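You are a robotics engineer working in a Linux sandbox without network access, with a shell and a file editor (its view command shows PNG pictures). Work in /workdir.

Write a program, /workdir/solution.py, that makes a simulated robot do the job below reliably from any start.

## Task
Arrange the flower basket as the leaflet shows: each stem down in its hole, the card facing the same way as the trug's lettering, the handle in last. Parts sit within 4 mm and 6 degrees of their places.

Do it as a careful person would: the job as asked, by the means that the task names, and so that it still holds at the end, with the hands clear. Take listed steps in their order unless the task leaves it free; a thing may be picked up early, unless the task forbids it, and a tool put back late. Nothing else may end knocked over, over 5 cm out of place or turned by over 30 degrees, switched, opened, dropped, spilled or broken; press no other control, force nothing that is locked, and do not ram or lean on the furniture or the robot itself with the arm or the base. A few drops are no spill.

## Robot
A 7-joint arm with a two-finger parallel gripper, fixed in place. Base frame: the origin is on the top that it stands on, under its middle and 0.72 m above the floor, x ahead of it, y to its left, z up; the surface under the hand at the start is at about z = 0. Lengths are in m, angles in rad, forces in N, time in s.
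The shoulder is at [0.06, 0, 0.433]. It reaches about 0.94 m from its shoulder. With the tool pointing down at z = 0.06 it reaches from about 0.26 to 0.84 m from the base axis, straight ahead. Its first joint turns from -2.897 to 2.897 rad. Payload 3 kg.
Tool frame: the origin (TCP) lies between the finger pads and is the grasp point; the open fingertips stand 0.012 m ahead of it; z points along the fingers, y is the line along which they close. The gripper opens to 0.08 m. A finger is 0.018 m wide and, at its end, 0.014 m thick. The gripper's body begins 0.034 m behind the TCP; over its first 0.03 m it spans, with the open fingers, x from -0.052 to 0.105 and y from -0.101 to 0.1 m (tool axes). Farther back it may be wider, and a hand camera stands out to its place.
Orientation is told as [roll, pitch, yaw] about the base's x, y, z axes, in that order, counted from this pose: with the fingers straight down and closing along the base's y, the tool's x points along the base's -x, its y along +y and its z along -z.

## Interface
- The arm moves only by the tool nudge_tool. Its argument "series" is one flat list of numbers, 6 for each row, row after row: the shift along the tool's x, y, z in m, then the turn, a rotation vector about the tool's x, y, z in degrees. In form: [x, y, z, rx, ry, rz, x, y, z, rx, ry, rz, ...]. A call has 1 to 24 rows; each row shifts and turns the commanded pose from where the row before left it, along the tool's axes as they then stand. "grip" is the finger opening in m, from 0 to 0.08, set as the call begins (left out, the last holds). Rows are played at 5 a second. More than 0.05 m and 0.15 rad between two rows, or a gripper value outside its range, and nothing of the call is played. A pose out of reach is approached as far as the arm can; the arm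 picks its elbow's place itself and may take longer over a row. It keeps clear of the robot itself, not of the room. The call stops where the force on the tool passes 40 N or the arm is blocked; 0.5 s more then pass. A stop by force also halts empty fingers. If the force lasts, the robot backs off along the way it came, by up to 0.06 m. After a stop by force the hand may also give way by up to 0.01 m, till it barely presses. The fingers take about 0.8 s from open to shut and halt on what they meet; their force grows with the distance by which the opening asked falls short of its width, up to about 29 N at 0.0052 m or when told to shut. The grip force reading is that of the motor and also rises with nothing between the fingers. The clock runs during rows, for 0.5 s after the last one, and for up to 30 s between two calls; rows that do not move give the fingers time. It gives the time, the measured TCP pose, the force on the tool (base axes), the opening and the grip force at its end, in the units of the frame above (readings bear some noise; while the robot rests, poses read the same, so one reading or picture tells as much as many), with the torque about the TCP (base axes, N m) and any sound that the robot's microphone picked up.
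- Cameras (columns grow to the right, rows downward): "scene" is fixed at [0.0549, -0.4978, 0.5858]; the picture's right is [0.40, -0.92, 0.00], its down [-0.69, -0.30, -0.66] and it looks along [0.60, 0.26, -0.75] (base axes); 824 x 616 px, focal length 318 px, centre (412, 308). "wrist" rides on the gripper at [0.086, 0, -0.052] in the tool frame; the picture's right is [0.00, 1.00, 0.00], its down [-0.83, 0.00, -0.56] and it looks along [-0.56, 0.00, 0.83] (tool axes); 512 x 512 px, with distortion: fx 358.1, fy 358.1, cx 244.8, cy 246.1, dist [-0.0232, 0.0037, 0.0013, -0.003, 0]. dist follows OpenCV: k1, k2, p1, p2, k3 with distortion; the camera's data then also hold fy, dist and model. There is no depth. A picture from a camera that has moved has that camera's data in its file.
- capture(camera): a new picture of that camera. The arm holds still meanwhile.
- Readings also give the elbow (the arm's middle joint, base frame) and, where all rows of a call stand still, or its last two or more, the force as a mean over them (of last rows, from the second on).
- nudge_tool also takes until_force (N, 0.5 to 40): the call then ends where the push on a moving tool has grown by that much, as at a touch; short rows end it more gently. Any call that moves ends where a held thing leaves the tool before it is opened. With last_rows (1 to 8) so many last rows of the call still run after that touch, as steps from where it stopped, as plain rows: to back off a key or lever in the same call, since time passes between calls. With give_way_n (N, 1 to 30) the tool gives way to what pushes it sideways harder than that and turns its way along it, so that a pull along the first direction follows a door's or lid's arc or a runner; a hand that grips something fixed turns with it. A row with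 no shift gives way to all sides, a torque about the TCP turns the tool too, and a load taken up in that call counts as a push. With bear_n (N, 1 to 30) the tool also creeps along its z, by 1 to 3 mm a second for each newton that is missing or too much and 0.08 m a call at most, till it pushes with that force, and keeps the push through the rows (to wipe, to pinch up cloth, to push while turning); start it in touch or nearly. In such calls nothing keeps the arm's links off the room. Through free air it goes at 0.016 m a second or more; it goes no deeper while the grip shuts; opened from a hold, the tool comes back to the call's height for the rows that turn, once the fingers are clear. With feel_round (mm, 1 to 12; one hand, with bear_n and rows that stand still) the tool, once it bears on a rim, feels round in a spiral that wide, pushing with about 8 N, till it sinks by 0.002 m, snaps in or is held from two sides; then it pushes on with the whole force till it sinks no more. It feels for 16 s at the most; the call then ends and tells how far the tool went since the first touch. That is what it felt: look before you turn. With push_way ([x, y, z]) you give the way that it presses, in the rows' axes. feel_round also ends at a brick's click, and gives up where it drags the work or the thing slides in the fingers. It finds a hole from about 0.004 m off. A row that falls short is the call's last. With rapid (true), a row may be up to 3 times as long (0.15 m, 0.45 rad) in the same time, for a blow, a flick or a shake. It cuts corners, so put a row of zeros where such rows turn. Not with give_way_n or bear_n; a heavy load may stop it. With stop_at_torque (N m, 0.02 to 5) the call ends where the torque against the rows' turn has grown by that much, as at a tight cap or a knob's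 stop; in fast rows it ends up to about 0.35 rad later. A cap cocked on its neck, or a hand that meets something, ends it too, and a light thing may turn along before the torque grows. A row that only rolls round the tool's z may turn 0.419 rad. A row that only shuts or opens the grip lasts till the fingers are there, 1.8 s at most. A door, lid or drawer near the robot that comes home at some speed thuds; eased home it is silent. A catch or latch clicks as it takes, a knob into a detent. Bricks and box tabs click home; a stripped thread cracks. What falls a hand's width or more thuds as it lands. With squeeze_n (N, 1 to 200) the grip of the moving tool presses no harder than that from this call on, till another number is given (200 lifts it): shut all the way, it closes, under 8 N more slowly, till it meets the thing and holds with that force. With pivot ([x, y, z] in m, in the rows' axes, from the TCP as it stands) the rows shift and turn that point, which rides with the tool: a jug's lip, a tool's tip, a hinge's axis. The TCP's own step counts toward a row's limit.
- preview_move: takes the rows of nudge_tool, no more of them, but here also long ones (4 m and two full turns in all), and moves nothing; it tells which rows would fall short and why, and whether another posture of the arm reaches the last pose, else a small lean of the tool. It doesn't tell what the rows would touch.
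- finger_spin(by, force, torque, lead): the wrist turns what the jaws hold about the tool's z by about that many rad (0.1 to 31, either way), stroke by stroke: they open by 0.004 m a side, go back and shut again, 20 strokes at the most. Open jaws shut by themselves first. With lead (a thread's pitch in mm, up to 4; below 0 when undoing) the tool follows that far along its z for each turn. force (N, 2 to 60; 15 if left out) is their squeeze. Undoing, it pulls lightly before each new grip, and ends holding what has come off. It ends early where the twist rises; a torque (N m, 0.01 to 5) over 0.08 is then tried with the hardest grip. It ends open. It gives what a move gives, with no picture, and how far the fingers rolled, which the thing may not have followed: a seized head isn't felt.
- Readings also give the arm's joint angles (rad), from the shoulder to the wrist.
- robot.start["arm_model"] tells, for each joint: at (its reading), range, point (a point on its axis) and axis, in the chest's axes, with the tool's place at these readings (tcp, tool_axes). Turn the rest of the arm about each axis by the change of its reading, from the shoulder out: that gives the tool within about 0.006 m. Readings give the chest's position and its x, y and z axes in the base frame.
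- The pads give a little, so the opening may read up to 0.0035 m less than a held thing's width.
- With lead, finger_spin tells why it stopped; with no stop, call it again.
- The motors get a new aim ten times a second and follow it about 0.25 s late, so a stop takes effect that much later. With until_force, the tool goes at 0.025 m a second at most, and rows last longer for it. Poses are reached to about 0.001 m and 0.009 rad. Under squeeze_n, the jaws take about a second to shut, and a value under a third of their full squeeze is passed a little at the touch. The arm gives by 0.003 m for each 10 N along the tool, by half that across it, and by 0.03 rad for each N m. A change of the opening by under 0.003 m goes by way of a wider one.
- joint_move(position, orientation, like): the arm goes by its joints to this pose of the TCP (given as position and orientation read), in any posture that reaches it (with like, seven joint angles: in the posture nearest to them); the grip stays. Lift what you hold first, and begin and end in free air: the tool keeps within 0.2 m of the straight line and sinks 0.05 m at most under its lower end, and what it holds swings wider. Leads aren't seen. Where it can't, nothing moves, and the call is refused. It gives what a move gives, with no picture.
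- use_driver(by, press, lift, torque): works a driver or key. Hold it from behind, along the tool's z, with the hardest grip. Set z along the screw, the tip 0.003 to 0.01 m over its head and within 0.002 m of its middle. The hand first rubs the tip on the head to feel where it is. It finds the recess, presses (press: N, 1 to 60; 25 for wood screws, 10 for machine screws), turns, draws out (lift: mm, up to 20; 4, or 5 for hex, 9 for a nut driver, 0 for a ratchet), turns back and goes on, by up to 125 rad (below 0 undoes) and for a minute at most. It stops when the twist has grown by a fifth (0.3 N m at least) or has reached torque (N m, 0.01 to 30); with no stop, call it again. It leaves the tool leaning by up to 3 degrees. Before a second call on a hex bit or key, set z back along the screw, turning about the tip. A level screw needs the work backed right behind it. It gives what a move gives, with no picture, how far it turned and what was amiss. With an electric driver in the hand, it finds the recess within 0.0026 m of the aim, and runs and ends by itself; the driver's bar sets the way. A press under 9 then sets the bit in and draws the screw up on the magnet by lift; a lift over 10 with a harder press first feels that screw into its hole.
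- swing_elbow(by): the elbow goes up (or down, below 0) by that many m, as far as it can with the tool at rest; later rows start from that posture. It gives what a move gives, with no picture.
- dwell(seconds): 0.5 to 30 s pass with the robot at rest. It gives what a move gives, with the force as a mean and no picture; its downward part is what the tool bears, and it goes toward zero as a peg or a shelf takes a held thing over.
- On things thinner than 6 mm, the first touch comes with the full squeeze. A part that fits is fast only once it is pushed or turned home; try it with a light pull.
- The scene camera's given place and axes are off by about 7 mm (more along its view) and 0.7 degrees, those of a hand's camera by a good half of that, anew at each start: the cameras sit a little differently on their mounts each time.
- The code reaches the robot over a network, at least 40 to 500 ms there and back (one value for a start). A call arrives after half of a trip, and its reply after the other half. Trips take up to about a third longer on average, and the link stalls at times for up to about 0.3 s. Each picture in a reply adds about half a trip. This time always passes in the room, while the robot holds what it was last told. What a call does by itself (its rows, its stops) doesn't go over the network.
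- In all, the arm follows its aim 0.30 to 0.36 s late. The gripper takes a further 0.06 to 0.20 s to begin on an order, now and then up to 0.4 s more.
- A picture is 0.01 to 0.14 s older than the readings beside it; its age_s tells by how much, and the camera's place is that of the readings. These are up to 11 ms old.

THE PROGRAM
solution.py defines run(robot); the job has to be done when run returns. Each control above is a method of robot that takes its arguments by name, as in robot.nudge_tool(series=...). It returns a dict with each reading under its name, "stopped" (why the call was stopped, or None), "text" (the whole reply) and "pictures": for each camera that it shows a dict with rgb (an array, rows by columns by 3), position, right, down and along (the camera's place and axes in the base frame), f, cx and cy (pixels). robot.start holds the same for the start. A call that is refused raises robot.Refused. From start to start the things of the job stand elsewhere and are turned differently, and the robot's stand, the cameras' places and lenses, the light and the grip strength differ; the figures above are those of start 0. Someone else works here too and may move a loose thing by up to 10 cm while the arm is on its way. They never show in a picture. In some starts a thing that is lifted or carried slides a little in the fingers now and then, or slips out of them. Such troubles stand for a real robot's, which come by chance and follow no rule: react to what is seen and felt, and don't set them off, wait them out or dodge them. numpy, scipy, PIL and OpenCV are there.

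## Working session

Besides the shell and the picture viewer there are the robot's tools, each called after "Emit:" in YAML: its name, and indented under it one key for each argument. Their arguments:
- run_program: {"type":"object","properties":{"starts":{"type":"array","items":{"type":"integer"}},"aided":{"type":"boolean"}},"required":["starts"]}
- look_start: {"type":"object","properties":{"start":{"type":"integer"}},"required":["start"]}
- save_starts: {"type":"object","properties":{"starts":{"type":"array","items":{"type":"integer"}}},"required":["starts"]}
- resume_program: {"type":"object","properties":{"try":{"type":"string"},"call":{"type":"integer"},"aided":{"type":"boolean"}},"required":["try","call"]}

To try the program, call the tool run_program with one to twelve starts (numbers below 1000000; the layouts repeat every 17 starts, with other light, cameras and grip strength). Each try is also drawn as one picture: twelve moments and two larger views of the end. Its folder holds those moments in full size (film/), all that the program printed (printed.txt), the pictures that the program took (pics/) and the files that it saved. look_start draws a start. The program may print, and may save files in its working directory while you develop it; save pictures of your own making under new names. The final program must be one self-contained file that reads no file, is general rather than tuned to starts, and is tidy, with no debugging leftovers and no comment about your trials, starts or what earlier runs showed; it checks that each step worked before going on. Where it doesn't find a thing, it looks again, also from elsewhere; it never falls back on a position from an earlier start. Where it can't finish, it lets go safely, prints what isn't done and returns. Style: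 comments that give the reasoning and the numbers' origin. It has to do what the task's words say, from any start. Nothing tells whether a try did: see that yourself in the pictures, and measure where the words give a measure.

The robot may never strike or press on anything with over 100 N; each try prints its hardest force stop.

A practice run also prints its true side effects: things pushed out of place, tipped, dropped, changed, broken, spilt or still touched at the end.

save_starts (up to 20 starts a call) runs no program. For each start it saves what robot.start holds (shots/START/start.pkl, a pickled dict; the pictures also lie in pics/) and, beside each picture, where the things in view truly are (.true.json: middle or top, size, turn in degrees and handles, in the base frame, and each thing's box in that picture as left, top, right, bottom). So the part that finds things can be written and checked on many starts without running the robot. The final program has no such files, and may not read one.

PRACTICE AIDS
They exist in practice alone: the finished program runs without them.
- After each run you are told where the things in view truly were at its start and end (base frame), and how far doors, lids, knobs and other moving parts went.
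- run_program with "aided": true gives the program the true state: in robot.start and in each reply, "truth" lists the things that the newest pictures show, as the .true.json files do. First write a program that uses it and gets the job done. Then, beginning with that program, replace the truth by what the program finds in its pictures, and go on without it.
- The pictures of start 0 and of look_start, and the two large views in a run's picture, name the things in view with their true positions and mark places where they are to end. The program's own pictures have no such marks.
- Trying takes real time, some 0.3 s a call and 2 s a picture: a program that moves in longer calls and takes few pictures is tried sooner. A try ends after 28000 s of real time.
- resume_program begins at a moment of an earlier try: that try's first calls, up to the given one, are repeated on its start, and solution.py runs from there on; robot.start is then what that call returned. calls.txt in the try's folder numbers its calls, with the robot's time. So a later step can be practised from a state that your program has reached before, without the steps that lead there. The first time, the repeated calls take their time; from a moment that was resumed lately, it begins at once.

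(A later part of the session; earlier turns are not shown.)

Emit:
run_program:
  starts: [73,74,75,76,77,78,79,80,81,82,83,84]
  aided: true

```text
start 73: the program ran to its end; ended at 1107 s after 568 calls; force stops 0; side effects: none; picture: runs/025_start73/film.png
truly, at the start (base frame, m): blue wooden trug middle [0.12, 0.366, 0.025], turned 175.0 degrees; green foam brick middle [0.279, 0.043, 0.037], turned -71.0 degrees; red chenille rose middle [0.259, 0.546, 0.023], turned -180.0 degrees; red chenille rose middle [0.195, 0.286, 0.015], turned 40.0 degrees; pink chenille rose middle [0.352, 0.458, 0.015], turned 44.0 degrees; pink chenille rose middle [0.322, 0.282, 0.015], turned -68.0 degrees; white chenille daisy middle [0.198, 0.711, 0.015], turned -148.0 degrees; white chenille daisy middle [0.167, 0.594, 0.016], turned -113.0 degrees; chenille lavender sprig middle [0.377, 0.657, 0.081], turned -98.0 degrees; chenille lavender sprig middle [0.362, 0.557, 0.081], turned -98.0 degrees; chenille sunflower middle [0.416, 0.743, 0.019], turned -82.0 degrees; greeting card pick middle [0.353, 0.068, 0.045], turned -71.0 degrees; cane handle middle [0.397, 0.084, 0.109], turned -71.0 degrees; basket leaflet middle [0.565, 0.473, 0.133], turned -87.0 degrees
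truly, at the end (base frame, m): blue wooden trug middle [0.12, 0.366, 0.025], turned 175.0 degrees; green foam brick middle [0.119, 0.366, 0.041], turned -6.0 degrees; red chenille rose middle [0.2, 0.373, 0.078], turned -105.0 degrees; red chenille rose middle [0.04, 0.389, 0.078], turned 43.0 degrees; pink chenille rose middle [0.159, 0.377, 0.078], turned -66.0 degrees; pink chenille rose middle [0.082, 0.385, 0.078], turned -14.0 degrees; white chenille daisy middle [0.076, 0.356, 0.096], turned -15.0 degrees; white chenille daisy middle [0.159, 0.345, 0.096], turned -5.0 degrees; chenille lavender sprig middle [0.036, 0.359, 0.114], turned -149.0 degrees; chenille lavender sprig middle [0.2, 0.34, 0.114], turned -140.0 degrees; chenille sunflower middle [0.12, 0.351, 0.113], turned -10.0 degrees; greeting card pick middle [0.12, 0.384, 0.079], turned 176.0 degrees; cane handle middle [0.121, 0.367, 0.123], turned -5.0 degrees; flower board middle [0.295, 0.616, 0.017], turned -98.0 degrees; basket leaflet middle [0.565, 0.473, 0.133], turned -87.0 degrees
Trying again: the trug is no longer where it was.
undone 0 cpu 112 calls 568

start 74: the program ran to its end; ended at 42 s after 27 calls; force stops 0; side effects: none; picture: runs/025_start74/film.png
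truly, at the start (base frame, m): blue wooden trug middle [0.388, -0.034, 0.025], turned -139.0 degrees; green foam brick middle [0.462, -0.111, 0.029], turned 54.0 degrees; red chenille rose middle [0.484, 0.255, 0.015], turned -25.0 degrees; red chenille rose middle [0.542, 0.317, 0.015], turned -85.0 degrees; pink chenille rose middle [0.458, 0.155, 0.023], turned 53.0 degrees; pink chenille rose middle [0.341, 0.057, 0.015], turned 45.0 degrees; white chenille daisy middle [0.713, 0.35, 0.012], turned -122.0 degrees; white chenille daisy middle [0.758, 0.288, 0.016], turned 103.0 degrees; chenille lavender sprig middle [0.727, 0.152, 0.081], turned -137.0 degrees; chenille lavender sprig middle [0.651, 0.085, 0.081], turned -137.0 degrees; chenille sunflower middle [0.556, 0.029, 0.015], turned 86.0 degrees; greeting card pick middle [0.121, -0.236, 0.045], turned -136.0 degrees; cane handle middle [0.154, -0.27, 0.109], turned -136.0 degrees; basket leaflet middle [0.674, -0.13, 0.133], turned -136.0 degrees; flower board middle [0.639, 0.173, 0.017], turned -137.0 degrees
truly, at the end (base frame, m): blue wooden trug middle [0.388, -0.034, 0.025], turned -139.0 degrees; green foam brick middle [0.462, -0.111, 0.029], turned 54.0 degrees; red chenille rose middle [0.484, 0.255, 0.015], turned -25.0 degrees; red chenille rose middle [0.542, 0.317, 0.015], turned -85.0 degrees; pink chenille rose middle [0.458, 0.155, 0.023], turned 53.0 degrees; pink chenille rose middle [0.341, 0.057, 0.015], turned 45.0 degrees; white chenille daisy middle [0.713, 0.35, 0.012], turned -122.0 degrees; white chenille daisy middle [0.758, 0.288, 0.016], turned 103.0 degrees; chenille lavender sprig middle [0.727, 0.152, 0.081], turned -137.0 degrees; chenille lavender sprig middle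 [0.651, 0.085, 0.081], turned -137.0 degrees; chenille sunflower middle [0.556, 0.029, 0.015], turned 86.0 degrees; greeting card pick middle [0.121, -0.236, 0.045], turned -136.0 degrees; cane handle middle [0.154, -0.27, 0.109], turned -136.0 degrees
EXC Trouble('the trug, the boards and the leaflet were not all found')
undone 12 cpu 8 calls 27

start 75: the program ran to its end; ended at 1299 s after 559 calls; force stops 0; side effects: none; picture: runs/025_start75/film.png
truly, at the start (base frame, m): blue wooden trug middle [0.392, 0.15, 0.025], turned 78.0 degrees; green foam brick middle [0.271, -0.216, 0.037], turned 65.0 degrees; red chenille rose middle [0.248, 0.536, 0.023], turned -1.0 degrees; red chenille rose middle [0.163, 0.524, 0.015], turned 40.0 degrees; pink chenille rose middle [0.212, 0.339, 0.015], turned 49.0 degrees; pink chenille rose middle [0.183, 0.134, 0.015], turned -42.0 degrees; white chenille daisy middle [0.195, 0.414, 0.011], turned -51.0 degrees; white chenille daisy middle [0.264, 0.193, 0.012], turned -30.0 degrees; chenille lavender sprig middle [0.408, 0.535, 0.081], turned -86.0 degrees; chenille lavender sprig middle [0.413, 0.434, 0.081], turned -86.0 degrees; chenille sunflower middle [0.293, 0.442, 0.036], turned -54.0 degrees; greeting card pick middle [0.352, -0.18, 0.045], turned -104.0 degrees; cane handle middle [0.398, -0.191, 0.109], turned -104.0 degrees; basket leaflet middle [0.568, 0.26, 0.133], turned -90.0 degrees; flower board middle [0.336, 0.48, 0.017], turned -86.0 degrees
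truly, at the end (base frame, m): blue wooden trug middle [0.392, 0.15, 0.025], turned 78.0 degrees; green foam brick middle [0.393, 0.148, 0.041], turned -102.0 degrees; red chenille rose middle [0.423, 0.223, 0.078], turned -31.0 degrees; red chenille rose middle [0.391, 0.066, 0.078], turned -134.0 degrees; pink chenille rose middle [0.4, 0.105, 0.078], turned -134.0 degrees; pink chenille rose middle [0.415, 0.184, 0.078], turned -73.0 degrees; white chenille daisy middle [0.37, 0.11, 0.096], turned -59.0 degrees; white chenille daisy middle [0.384, 0.189, 0.096], turned 16.0 degrees; chenille lavender sprig middle [0.394, 0.231, 0.115], turned -34.0 degrees; chenille lavender sprig middle [0.362, 0.071, 0.115], turned -164.0 degrees; chenille sunflower middle [0.378, 0.149, 0.113], turned -75.0 degrees; greeting card pick middle [0.411, 0.145, 0.079], turned 80.0 degrees; cane handle middle [0.389, 0.15, 0.123], turned 78.0 degrees; basket leaflet middle [0.568, 0.26, 0.133], turned -90.0 degrees; flower board middle [0.337, 0.48, 0.017], turned -86.0 degrees
Trying again: the pink rose is no longer where it was.
Trying again: there is no room to set the red rose down as it is held.
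undone 0 cpu 110 calls 559

start 76: the program ran to its end; ended at 1174 s after 571 calls; force stops 0; side effects: none; picture: runs/025_start76/film.png
truly, at the start (base frame, m): blue wooden trug middle [0.355, 0.256, 0.025], turned -83.0 degrees; green foam brick middle [0.349, -0.098, 0.037], turned 92.0 degrees; red chenille rose middle [0.148, 0.636, 0.015], turned -1.0 degrees; red chenille rose middle [0.36, 0.73, 0.015], turned 119.0 degrees; pink chenille rose middle [0.214, 0.717, 0.015], turned -128.0 degrees; pink chenille rose middle [0.201, 0.388, 0.015], turned 102.0 degrees; white chenille daisy middle [0.35, 0.583, 0.06], turned 6.0 degrees; white chenille daisy middle [0.225, 0.314, 0.012], turned 160.0 degrees; chenille lavender sprig middle [0.384, 0.607, 0.08], turned -90.0 degrees; chenille lavender sprig middle [0.381, 0.505, 0.081], turned -90.0 degrees; chenille sunflower middle [0.417, 0.436, 0.03], turned -90.0 degrees; greeting card pick middle [0.425, -0.085, 0.045], turned -102.0 degrees; cane handle middle [0.471, -0.095, 0.109], turned -102.0 degrees; flower board middle [0.308, 0.555, 0.017], turned -90.0 degrees; basket leaflet middle [0.573, 0.35, 0.133], turned -91.0 degrees
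truly, at the end (base frame, m): blue wooden trug middle [0.355, 0.256, 0.025], turned -83.0 degrees; green foam brick middle [0.356, 0.258, 0.041], turned 97.0 degrees; red chenille rose middle [0.332, 0.334, 0.078], turned 15.0 degrees; red chenille rose middle [0.351, 0.175, 0.078], turned -105.0 degrees; pink chenille rose middle [0.346, 0.215, 0.078], turned -150.0 degrees; pink chenille rose middle [0.335, 0.296, 0.078], turned -149.0 degrees; white chenille daisy middle [0.366, 0.3, 0.096], turned -129.0 degrees; white chenille daisy middle [0.379, 0.218, 0.096], turned -44.0 degrees; chenille lavender sprig middle [0.362, 0.342, 0.114], turned 173.0 degrees; chenille lavender sprig middle [0.384, 0.182, 0.114], turned 164.0 degrees; chenille sunflower middle [0.375, 0.259, 0.113], turned -59.0 degrees; greeting card pick middle [0.338, 0.256, 0.079], turned -83.0 degrees; cane handle middle [0.356, 0.256, 0.123], turned 97.0 degrees; flower board middle [0.308, 0.555, 0.017], turned -90.0 degrees; basket leaflet middle [0.573, 0.35, 0.133], turned -91.0 degrees
Trying again: the brick slipped out.
Trying again: the pink rose slipped out.
Trying again: the red rose is no longer where it was.
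undone 0 cpu 120 calls 571

start 77: the program ran to its end; ended at 764 s after 306 calls; force stops 0; side effects: none; picture: runs/025_start77/film.png
truly, at the start (base frame, m): blue wooden trug middle [0.373, 0.046, 0.025], turned -132.0 degrees; green foam brick middle [0.139, -0.245, 0.037], turned 33.0 degrees; red chenille rose middle [0.576, 0.115, 0.023], turned -169.0 degrees; red chenille rose middle [0.33, 0.238, 0.015], turned 178.0 degrees; pink chenille rose middle [0.769, 0.32, 0.023], turned -112.0 degrees; pink chenille rose middle [0.508, 0.268, 0.044], turned 39.0 degrees; white chenille daisy middle [0.781, 0.179, 0.012], turned 34.0 degrees; white chenille daisy middle [0.523, 0.389, 0.016], turned -135.0 degrees; chenille lavender sprig middle [0.699, 0.252, 0.081], turned -134.0 degrees; chenille lavender sprig middle [0.628, 0.181, 0.081], turned -134.0 degrees; chenille sunflower middle [0.345, 0.309, 0.015], turned 125.0 degrees; greeting card pick middle [0.214, -0.275, 0.045], turned -147.0 degrees; cane handle middle [0.239, -0.315, 0.109], turned -147.0 degrees; basket leaflet middle [0.612, -0.114, 0.133], turned -135.0 degrees; handle board middle [0.201, -0.256, 0.018], turned -147.0 degrees
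truly, at the end (base frame, m): blue wooden trug middle [0.373, 0.046, 0.025], turned -132.0 degrees; green foam brick middle [0.374, 0.045, 0.041], turned 48.0 degrees; red chenille rose middle [0.576, 0.115, 0.023], turned -169.0 degrees; red chenille rose middle [0.552, 0.5, 0.015], turned -120.0 degrees; pink chenille rose middle [0.769, 0.32, 0.023], turned -112.0 degrees; pink chenille rose middle [0.508, 0.268, 0.044], turned 39.0 degrees; white chenille daisy middle [0.781, 0.179, 0.012], turned 34.0 degrees; white chenille daisy middle [0.523, 0.389, 0.016], turned -135.0 degrees; chenille lavender sprig middle [0.699, 0.252, 0.081], turned -134.0 degrees; chenille lavender sprig middle [0.628, 0.181, 0.081], turned -134.0 degrees; chenille sunflower middle [0.348, 0.306, 0.015], turned 126.0 degrees; greeting card pick middle [0.308, 0.156, 0.004], turned -25.0 degrees; cane handle middle [0.239, -0.315, 0.109], turned -147.0 degrees; flower board middle [0.61, 0.268, 0.017], turned -134.0 degrees
Trying again: the card slipped out.
Trying again: there is no room to set the card down as it is held.
Trying again: the fingers did not get the card.
Trying again: the fingers did not get the card.
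Trying again: the card is out of the hand's reach.
Trying again: the card is out of the hand's reach.
Trying again: the card is out of the hand's reach.
Trying again: the card is out of the hand's reach.
Trying again: the card is out of the hand's reach.
EXC Trouble('a step failed too often')
undone 11 cpu 120 calls 306

start 78: the program ran to its end; ended at 1059 s after 517 calls; force stops 0; side effects: none; picture: runs/025_start78/film.png
truly, at the start (base frame, m): blue wooden trug middle [0.502, 0.269, 0.025], turned -103.0 degrees; green foam brick middle [0.778, 0.284, 0.037], turned -12.0 degrees; red chenille rose middle [0.285, 0.424, 0.023], turned -1.0 degrees; red chenille rose middle [0.264, 0.371, 0.023], turned 27.0 degrees; pink chenille rose middle [0.386, 0.177, 0.015], turned 99.0 degrees; pink chenille rose middle [0.335, 0.389, 0.015], turned -146.0 degrees; white chenille daisy middle [0.267, 0.183, 0.012], turned 119.0 degrees; white chenille daisy middle [0.025, 0.27, 0.016], turned -86.0 degrees; chenille lavender sprig middle [0.094, 0.383, 0.081], turned 0.0 degrees; chenille lavender sprig middle [0.195, 0.381, 0.081], turned 0.0 degrees; chenille sunflower middle [-0.026, 0.339, 0.019], turned -151.0 degrees; greeting card pick middle [0.777, 0.376, 0.045], turned 13.0 degrees; cane handle middle [0.766, 0.421, 0.109], turned 13.0 degrees
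truly, at the end (base frame, m): blue wooden trug middle [0.502, 0.269, 0.025], turned -103.0 degrees; green foam brick middle [0.503, 0.268, 0.041], turned -103.0 degrees; red chenille rose middle [0.47, 0.192, 0.078], turned -164.0 degrees; red chenille rose middle [0.507, 0.349, 0.078], turned -61.0 degrees; pink chenille rose middle [0.478, 0.232, 0.078], turned -165.0 degrees; pink chenille rose middle [0.497, 0.312, 0.078], turned -30.0 degrees; white chenille daisy middle [0.526, 0.302, 0.096], turned -110.0 degrees; white chenille daisy middle [0.51, 0.223, 0.096], turned -90.0 degrees; chenille lavender sprig middle [0.536, 0.339, 0.114], turned 2.0 degrees; chenille lavender sprig middle [0.502, 0.184, 0.114], turned 176.0 degrees; chenille sunflower middle [0.521, 0.263, 0.113], turned -112.0 degrees; greeting card pick middle [0.486, 0.272, 0.079], turned -104.0 degrees; cane handle middle [0.505, 0.269, 0.123], turned 77.0 degrees; basket leaflet middle [0.34, 0.568, 0.133], turned 0.0 degrees; flower board middle [0.145, 0.308, 0.017], turned 0.0 degrees
undone 0 cpu 109 calls 517

start 79: the program ran to its end; ended at 1078 s after 530 calls; force stops 0; side effects: none; picture: runs/025_start79/film.png
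truly, at the start (base frame, m): blue wooden trug middle [0.433, -0.015, 0.025], turned -133.0 degrees; green foam brick middle [0.211, -0.317, 0.037], turned -144.0 degrees; red chenille rose middle [0.779, 0.233, 0.023], turned -112.0 degrees; red chenille rose middle [0.333, 0.081, 0.015], turned -59.0 degrees; pink chenille rose middle [0.783, 0.361, 0.015], turned 134.0 degrees; pink chenille rose middle [0.403, 0.103, 0.015], turned -121.0 degrees; white chenille daisy middle [0.461, 0.16, 0.016], turned 75.0 degrees; white chenille daisy middle [0.593, 0.081, 0.016], turned 144.0 degrees; chenille lavender sprig middle [0.736, 0.199, 0.081], turned -134.0 degrees; chenille lavender sprig middle [0.665, 0.127, 0.081], turned -134.0 degrees; chenille sunflower middle [0.531, -0.062, 0.015], turned 145.0 degrees; greeting card pick middle [0.308, -0.322, 0.045], turned -117.0 degrees; cane handle middle [0.35, -0.344, 0.109], turned -117.0 degrees; flower board middle [0.646, 0.214, 0.017], turned -134.0 degrees
truly, at the end (base frame, m): blue wooden trug middle [0.433, -0.015, 0.025], turned -133.0 degrees; green foam brick middle [0.433, -0.017, 0.041], turned -133.0 degrees; red chenille rose middle [0.369, -0.065, 0.078], turned 150.0 degrees; red chenille rose middle [0.477, 0.052, 0.078], turned -27.0 degrees; pink chenille rose middle [0.396, -0.037, 0.078], turned -165.0 degrees; pink chenille rose middle [0.448, 0.023, 0.078], turned -120.0 degrees; white chenille daisy middle [0.419, -0.055, 0.096], turned -30.0 degrees; white chenille daisy middle [0.473, 0.004, 0.096], turned -76.0 degrees; chenille lavender sprig middle [0.496, 0.031, 0.114], turned 101.0 degrees; chenille lavender sprig middle [0.391, -0.084, 0.114], turned 170.0 degrees; chenille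 sunflower middle [0.444, -0.025, 0.113], turned -46.0 degrees; greeting card pick middle [0.42, -0.006, 0.079], turned -131.0 degrees; cane handle middle [0.435, -0.017, 0.123], turned 47.0 degrees; basket leaflet middle [0.691, -0.112, 0.133], turned -135.0 degrees; handle board middle [0.288, -0.312, 0.018], turned -117.0 degrees
undone 0 cpu 105 calls 530

start 80: the program ran to its end; ended at 1134 s after 553 calls; force stops 0; side effects: none; picture: runs/025_start80/film.png
truly, at the start (base frame, m): blue wooden trug middle [0.329, 0.039, 0.025], turned -90.0 degrees; green foam brick middle [0.439, -0.306, 0.029], turned 82.0 degrees; red chenille rose middle [0.368, 0.524, 0.023], turned 40.0 degrees; red chenille rose middle [0.425, 0.247, 0.015], turned 36.0 degrees; pink chenille rose middle [0.243, 0.525, 0.023], turned -1.0 degrees; pink chenille rose middle [0.212, 0.029, 0.015], turned 126.0 degrees; white chenille daisy middle [0.142, 0.481, 0.012], turned -63.0 degrees; white chenille daisy middle [0.185, 0.229, 0.016], turned -26.0 degrees; chenille lavender sprig middle [0.373, 0.415, 0.081], turned -91.0 degrees; chenille lavender sprig middle [0.37, 0.314, 0.081], turned -91.0 degrees; chenille sunflower middle [0.257, 0.45, 0.036], turned -56.0 degrees; greeting card pick middle [0.254, -0.272, 0.045], turned -79.0 degrees; cane handle middle [0.3, -0.263, 0.109], turned -79.0 degrees; basket leaflet middle [0.554, 0.167, 0.133], turned -91.0 degrees; flower board middle [0.297, 0.365, 0.017], turned -91.0 degrees
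truly, at the end (base frame, m): blue wooden trug middle [0.329, 0.039, 0.025], turned -90.0 degrees; green foam brick middle [0.328, 0.038, 0.041], turned 90.0 degrees; red chenille rose middle [0.312, -0.042, 0.078], turned -30.0 degrees; red chenille rose middle [0.313, 0.119, 0.078], turned -135.0 degrees; pink chenille rose middle [0.312, -0.001, 0.078], turned -150.0 degrees; pink chenille rose middle [0.312, 0.079, 0.078], turned -30.0 degrees; white chenille daisy middle [0.345, 0.081, 0.096], turned -77.0 degrees; white chenille daisy middle [0.345, -0.004, 0.096], turned -106.0 degrees; chenille lavender sprig middle [0.344, 0.12, 0.115], turned -123.0 degrees; chenille lavender sprig middle [0.347, -0.041, 0.114], turned -164.0 degrees; chenille sunflower middle [0.343, 0.038, 0.113], turned -105.0 degrees; greeting card pick middle [0.311, 0.038, 0.079], turned -88.0 degrees; cane handle middle [0.328, 0.038, 0.123], turned -90.0 degrees; basket leaflet middle [0.558, 0.168, 0.133], turned -92.0 degrees; handle board middle [0.231, -0.275, 0.018], turned -79.0 degrees
undone 0 cpu 111 calls 553

start 81: the program ran to its end; ended at 1350 s after 681 calls; force stops 0; side effects: none; picture: runs/025_start81/film.png
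truly, at the start (base frame, m): blue wooden trug middle [0.321, 0.183, 0.025], turned -25.0 degrees; green foam brick middle [0.339, -0.156, 0.037], turned -115.0 degrees; red chenille rose middle [0.44, 0.458, 0.015], turned 14.0 degrees; red chenille rose middle [0.19, 0.606, 0.015], turned 118.0 degrees; pink chenille rose middle [0.387, 0.555, 0.023], turned -28.0 degrees; pink chenille rose middle [0.438, 0.352, 0.015], turned -154.0 degrees; white chenille daisy middle [0.276, 0.672, 0.011], turned 106.0 degrees; white chenille daisy middle [0.196, 0.54, 0.016], turned -15.0 degrees; chenille lavender sprig middle [0.383, 0.506, 0.081], turned -90.0 degrees; chenille lavender sprig middle [0.382, 0.405, 0.081], turned -90.0 degrees; chenille sunflower middle [0.153, 0.349, 0.019], turned -118.0 degrees; greeting card pick middle [0.41, -0.189, 0.045], turned -115.0 degrees; cane handle middle [0.452, -0.208, 0.109], turned -115.0 degrees; basket leaflet middle [0.569, 0.271, 0.133], turned -90.0 degrees; flower board middle [0.308, 0.455, 0.017], turned -90.0 degrees
truly, at the end (base frame, m): blue wooden trug middle [0.321, 0.183, 0.025], turned -25.0 degrees; green foam brick middle [0.319, 0.183, 0.041], turned -25.0 degrees; red chenille rose middle [0.384, 0.135, 0.078], turned -165.0 degrees; red chenille rose middle [0.24, 0.204, 0.078], turned 73.0 degrees; pink chenille rose middle [0.349, 0.151, 0.078], turned -167.0 degrees; pink chenille rose middle [0.277, 0.185, 0.078], turned -136.0 degrees; white chenille daisy middle [0.288, 0.215, 0.096], turned 119.0 degrees; white chenille daisy middle [0.36, 0.181, 0.096], turned -179.0 degrees; chenille lavender sprig middle [0.396, 0.163, 0.114], turned 34.0 degrees; chenille lavender sprig middle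 [0.251, 0.23, 0.114], turned -78.0 degrees; chenille sunflower middle [0.325, 0.195, 0.113], turned -56.0 degrees; greeting card pick middle [0.312, 0.167, 0.079], turned -28.0 degrees; cane handle middle [0.322, 0.183, 0.123], turned 155.0 degrees; basket leaflet middle [0.569, 0.271, 0.133], turned -90.0 degrees; handle board middle [0.389, -0.179, 0.018], turned -115.0 degrees
Trying again: the red rose slipped out.
Trying again: the red rose is no longer where it was.
Trying again: the handle did not go into its place.
undone 0 cpu 126 calls 681

start 82: the program ran to its end; ended at 995 s after 515 calls; force stops 0; side effects: none; picture: runs/025_start82/film.png
truly, at the start (base frame, m): blue wooden trug middle [0.362, -0.019, 0.025], turned 138.0 degrees; green foam brick middle [0.21, -0.259, 0.037], turned -139.0 degrees; red chenille rose middle [0.592, 0.044, 0.023], turned -107.0 degrees; red chenille rose middle [0.691, 0.358, 0.015], turned 173.0 degrees; pink chenille rose middle [0.764, 0.268, 0.01], turned 15.0 degrees; pink chenille rose middle [0.537, -0.018, 0.015], turned -28.0 degrees; white chenille daisy middle [0.432, 0.098, 0.012], turned -148.0 degrees; white chenille daisy middle [0.766, 0.143, 0.016], turned -2.0 degrees; chenille lavender sprig middle [0.697, 0.149, 0.081], turned -136.0 degrees; chenille lavender sprig middle [0.623, 0.08, 0.081], turned -136.0 degrees; chenille sunflower middle [0.614, 0.161, 0.079], turned -136.0 degrees; greeting card pick middle [0.261, -0.317, 0.045], turned -139.0 degrees; cane handle middle [0.292, -0.353, 0.109], turned -139.0 degrees; basket leaflet middle [0.645, -0.152, 0.133], turned -136.0 degrees
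truly, at the end (base frame, m): blue wooden trug middle [0.362, -0.019, 0.025], turned 138.0 degrees; green foam brick middle [0.361, -0.019, 0.041], turned -42.0 degrees; red chenille rose middle [0.43, -0.06, 0.078], turned -130.0 degrees; red chenille rose middle [0.314, 0.046, 0.078], turned 3.0 degrees; pink chenille rose middle [0.4, -0.035, 0.078], turned 107.0 degrees; pink chenille rose middle [0.343, 0.021, 0.078], turned -120.0 degrees; white chenille daisy middle [0.38, -0.056, 0.096], turned -117.0 degrees; white chenille daisy middle [0.321, -0.002, 0.096], turned -132.0 degrees; chenille lavender sprig middle [0.294, 0.022, 0.114], turned -59.0 degrees; chenille lavender sprig middle [0.406, -0.086, 0.114], turned -169.0 degrees; chenille sunflower middle [0.352, -0.028, 0.113], turned -158.0 degrees; greeting card pick middle [0.373, -0.006, 0.079], turned 136.0 degrees; cane handle middle [0.361, -0.019, 0.123], turned -42.0 degrees; handle board middle [0.246, -0.3, 0.018], turned -139.0 degrees; basket leaflet middle [0.645, -0.152, 0.133], turned -136.0 degrees
undone 0 cpu 96 calls 515

start 83: the program ran to its end; ended at 646 s after 274 calls; force stops 0; side effects: none; picture: runs/025_start83/film.png
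truly, at the start (base frame, m): blue wooden trug middle [0.308, 0.36, 0.025], turned -90.0 degrees; green foam brick middle [0.27, 0.028, 0.037], turned 105.0 degrees; red chenille rose middle [0.171, 0.515, 0.015], turned 95.0 degrees; red chenille rose middle [0.218, 0.721, 0.028], turned 9.0 degrees; pink chenille rose middle [0.38, 0.424, 0.015], turned -19.0 degrees; pink chenille rose middle [0.47, 0.703, 0.01], turned -11.0 degrees; white chenille daisy middle [0.158, 0.622, 0.011], turned 29.0 degrees; white chenille daisy middle [0.235, 0.219, 0.012], turned 179.0 degrees; chenille lavender sprig middle [0.383, 0.706, 0.081], turned -90.0 degrees; chenille lavender sprig middle [0.381, 0.605, 0.081], turned -90.0 degrees; chenille sunflower middle [0.268, 0.75, 0.019], turned -172.0 degrees; greeting card pick middle [0.385, 0.043, 0.045], turned -82.0 degrees; cane handle middle [0.432, 0.049, 0.109], turned -82.0 degrees; basket leaflet middle [0.542, 0.434, 0.133], turned -92.0 degrees; handle board middle [0.363, 0.039, 0.018], turned -82.0 degrees
truly, at the end (base frame, m): blue wooden trug middle [0.308, 0.36, 0.025], turned -90.0 degrees; green foam brick middle [0.308, 0.361, 0.041], turned -90.0 degrees; red chenille rose middle [0.171, 0.515, 0.015], turned 95.0 degrees; red chenille rose middle [0.218, 0.721, 0.028], turned 9.0 degrees; pink chenille rose middle [0.291, 0.401, 0.078], turned 45.0 degrees; pink chenille rose middle [0.47, 0.703, 0.01], turned -11.0 degrees; white chenille daisy middle [0.158, 0.622, 0.011], turned 29.0 degrees; white chenille daisy middle [0.235, 0.219, 0.012], turned 179.0 degrees; chenille lavender sprig middle [0.383, 0.706, 0.081], turned -90.0 degrees; chenille lavender sprig middle [0.381, 0.605, 0.081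], turned -90.0 degrees; chenille sunflower middle [0.268, 0.75, 0.019], turned -172.0 degrees; greeting card pick middle [0.29, 0.361, 0.079], turned -90.0 degrees; cane handle middle [0.432, 0.049, 0.109], turned -82.0 degrees; basket leaflet middle [0.542, 0.434, 0.133], turned -92.0 degrees; flower board middle [0.308, 0.655, 0.017], turned -90.0 degrees
Trying again: the pink rose is out of the hand's reach.
Trying again: the pink rose is out of the hand's reach.
Trying again: the pink rose is out of the hand's reach.
Trying again: the pink rose is out of the hand's reach.
Trying again: the pink rose is out of the hand's reach.
Trying again: the pink rose is out of the hand's reach.
Trying again: the pink rose is out of the hand's reach.
Trying again: the pink rose is out of the hand's reach.
Trying again: the pink rose is out of the hand's reach.
Trying again: the pink rose is out of the hand's reach.
EXC Trouble('a step failed too often')
undone 9 cpu 123 calls 274

start 84: the program ran to its end; ended at 1132 s after 584 calls; force stops 0; side effects: none; picture: runs/025_start84/film.png
truly, at the start (base frame, m): blue wooden trug middle [0.316, 0.357, 0.025], turned -89.0 degrees; green foam brick middle [0.307, 0.049, 0.037], turned 68.0 degrees; red chenille rose middle [0.471, 0.74, 0.015], turned -42.0 degrees; red chenille rose middle [0.158, 0.795, 0.015], turned 42.0 degrees; pink chenille rose middle [0.219, 0.506, 0.023], turned 177.0 degrees; pink chenille rose middle [0.246, 0.249, 0.015], turned 131.0 degrees; white chenille daisy middle [0.28, 0.561, 0.02], turned -6.0 degrees; white chenille daisy middle [0.418, 0.454, 0.012], turned 0.0 degrees; chenille lavender sprig middle [0.383, 0.706, 0.081], turned -90.0 degrees; chenille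 lavender sprig middle [0.381, 0.605, 0.081], turned -90.0 degrees; chenille sunflower middle [0.1, 0.561, 0.015], turned 168.0 degrees; greeting card pick middle [0.372, 0.006, 0.045], turned -105.0 degrees; cane handle middle [0.417, -0.006, 0.109], turned -105.0 degrees; flower board middle [0.308, 0.655, 0.017], turned -90.0 degrees
truly, at the end (base frame, m): blue wooden trug middle [0.316, 0.357, 0.025], turned -89.0 degrees; green foam brick middle [0.316, 0.358, 0.041], turned -88.0 degrees; red chenille rose middle [0.303, 0.277, 0.078], turned -105.0 degrees; red chenille rose middle [0.297, 0.439, 0.078], turned 15.0 degrees; pink chenille rose middle [0.3, 0.398, 0.078], turned -75.0 degrees; pink chenille rose middle [0.301, 0.317, 0.078], turned -150.0 degrees; white chenille daisy middle [0.331, 0.397, 0.096], turned -44.0 degrees; white chenille daisy middle [0.333, 0.321, 0.096], turned 16.0 degrees; chenille lavender sprig middle [0.332, 0.277, 0.114], turned -120.0 degrees; chenille lavender sprig middle [0.327, 0.439, 0.114], turned -120.0 degrees; chenille sunflower middle [0.334, 0.361, 0.113], turned -42.0 degrees; greeting card pick middle [0.298, 0.357, 0.079], turned -88.0 degrees; cane handle middle [0.313, 0.357, 0.123], turned -89.0 degrees; flower board middle [0.308, 0.655, 0.017], turned -90.0 degrees; basket leaflet middle [0.559, 0.474, 0.133], turned -90.0 degrees
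Trying again: the red rose is out of the hand's reach.
Trying again: the daisy is no longer where it was.
undone 0 cpu 111 calls 584
```

```bash
cd /workdir; wc -l parts/*; cat runs/025_start74/log.txt | cut -c1-220 | grep -v "rows \[\|went \[\|POSTURE" | head -60
```

```text
    14 parts/00_head.py
   116 parts/10_geometry.py
   159 parts/20_clearance.py
   430 parts/30_arm.py
   116 parts/40_picture.py
    44 parts/50_table.py
    53 parts/60_look.py
   222 parts/65_things.py
   131 parts/70_fit.py
   171 parts/72_search.py
    47 parts/75_room.py
   391 parts/80_world.py
    99 parts/82_basket.py
   295 parts/85_plan.py
    95 parts/88_gauge.py
   243 parts/90_hand.py
   215 parts/95_job.py
    13 parts/99_run.py
  2854 total
[4|4|2] sweep [0.61  0.13  0.015] 253 94
[6|8|2] sweep [ 0.22  -0.17   0.015] 94 0
[9|11|2] sweep [0.7   0.43  0.015] 12 0
[9|11|3] big 0.55 0.528 0.458 0.44
[9|11|3] big <flower board [0.64  0.174 0.017] z[0. 0. 1.] err[ 0.8  0.7 -0. ] dtilt0 dyaw179.3> <flower board [ 0.107 -0.223  0.017] z[-0. -0.  1.] FALSE? dtilt0 dyaw-178.9> 0.89 0.77
[12|15|3] sweep [ 0.64  -0.29   0.015] 121 66
[14|20|4] sweep [-0.05  -0.5    0.015] 66 17
[17|25|4] sweep [0.19  0.19  0.015] 17 7
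[19|28|5] sweep [0.91  0.01  0.015] 7 1
[19|28|5] big 0.561 0.55 0.477
[19|28|6] big <flower board [0.64  0.172 0.017] z[0. 0. 1.] err[ 0.8 -0.8  0. ] dtilt0 dyaw179.9> <flower board [ 0.108 -0.223  0.017] z[-0. -0.  1.] FALSE? dtilt0 dyaw-178.9> 0.921 0.806
[20|28|6] sweep [-0.08  -0.65   0.015] 228 228
[23|34|7] sweep [-0.23  -0.05   0.015] 190 147
[24|36|7] sweep [ 0.34  -0.62   0.015] 147 147
[24|36|7] sweep [-0.29  -0.47   0.015] 119 119
[24|36|7] sweep [ 0.61  -0.56   0.015] 91 91
[24|36|7] sweep [0.64  0.7   0.015] 66 66
[24|36|7] sweep [ 0.13  -0.71   0.015] 48 48
[24|36|7] sweep [-0.38  -0.26   0.015] 31 31
[26|40|7] sweep [0.28  0.49  0.015] 21 13
[27|42|7] sweep [ 0.94  -0.29   0.015] 13 13
[27|42|7] big 0.561 0.55 0.477
[27|42|8] big <flower board [0.64  0.172 0.017] z[0. 0. 1.] err[ 0.8 -0.8  0. ] dtilt0 dyaw179.9> <flower board [ 0.108 -0.223  0.017] z[-0. -0.  1.] FALSE? dtilt0 dyaw-178.9> 0.921 0.806
[27|42|8] Traceback (most recent call last):
  File "solution.py", line 2919, in run
    world.survey(); _dump(world,'world.pkl')
    ~~~~~~~~~~~~^^
  File "solution.py", line 1723, in survey
    self._find_room()
    ~~~~~~~~~~~~~~~^^
  File "solution.py", line 1742, in _find_room
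    raise Trouble("the trug, the boards and the leaflet were not all found")
<run_path>.Trouble: the trug, the boards and the leaflet were not all found

[27|42|8] FINAL <flower board [0.64  0.172 0.017] z[0. 0. 1.] err[ 0.8 -0.8  0. ] dtilt0 dyaw-0.1>
[27|42|8] FINAL <handle board [ 0.108 -0.223  0.018] z[-0. -0.  1.] err[ 3.3 -3.3 -0. ] dtilt0 dyaw0.1>
[27|42|8] cpu 7.67
```

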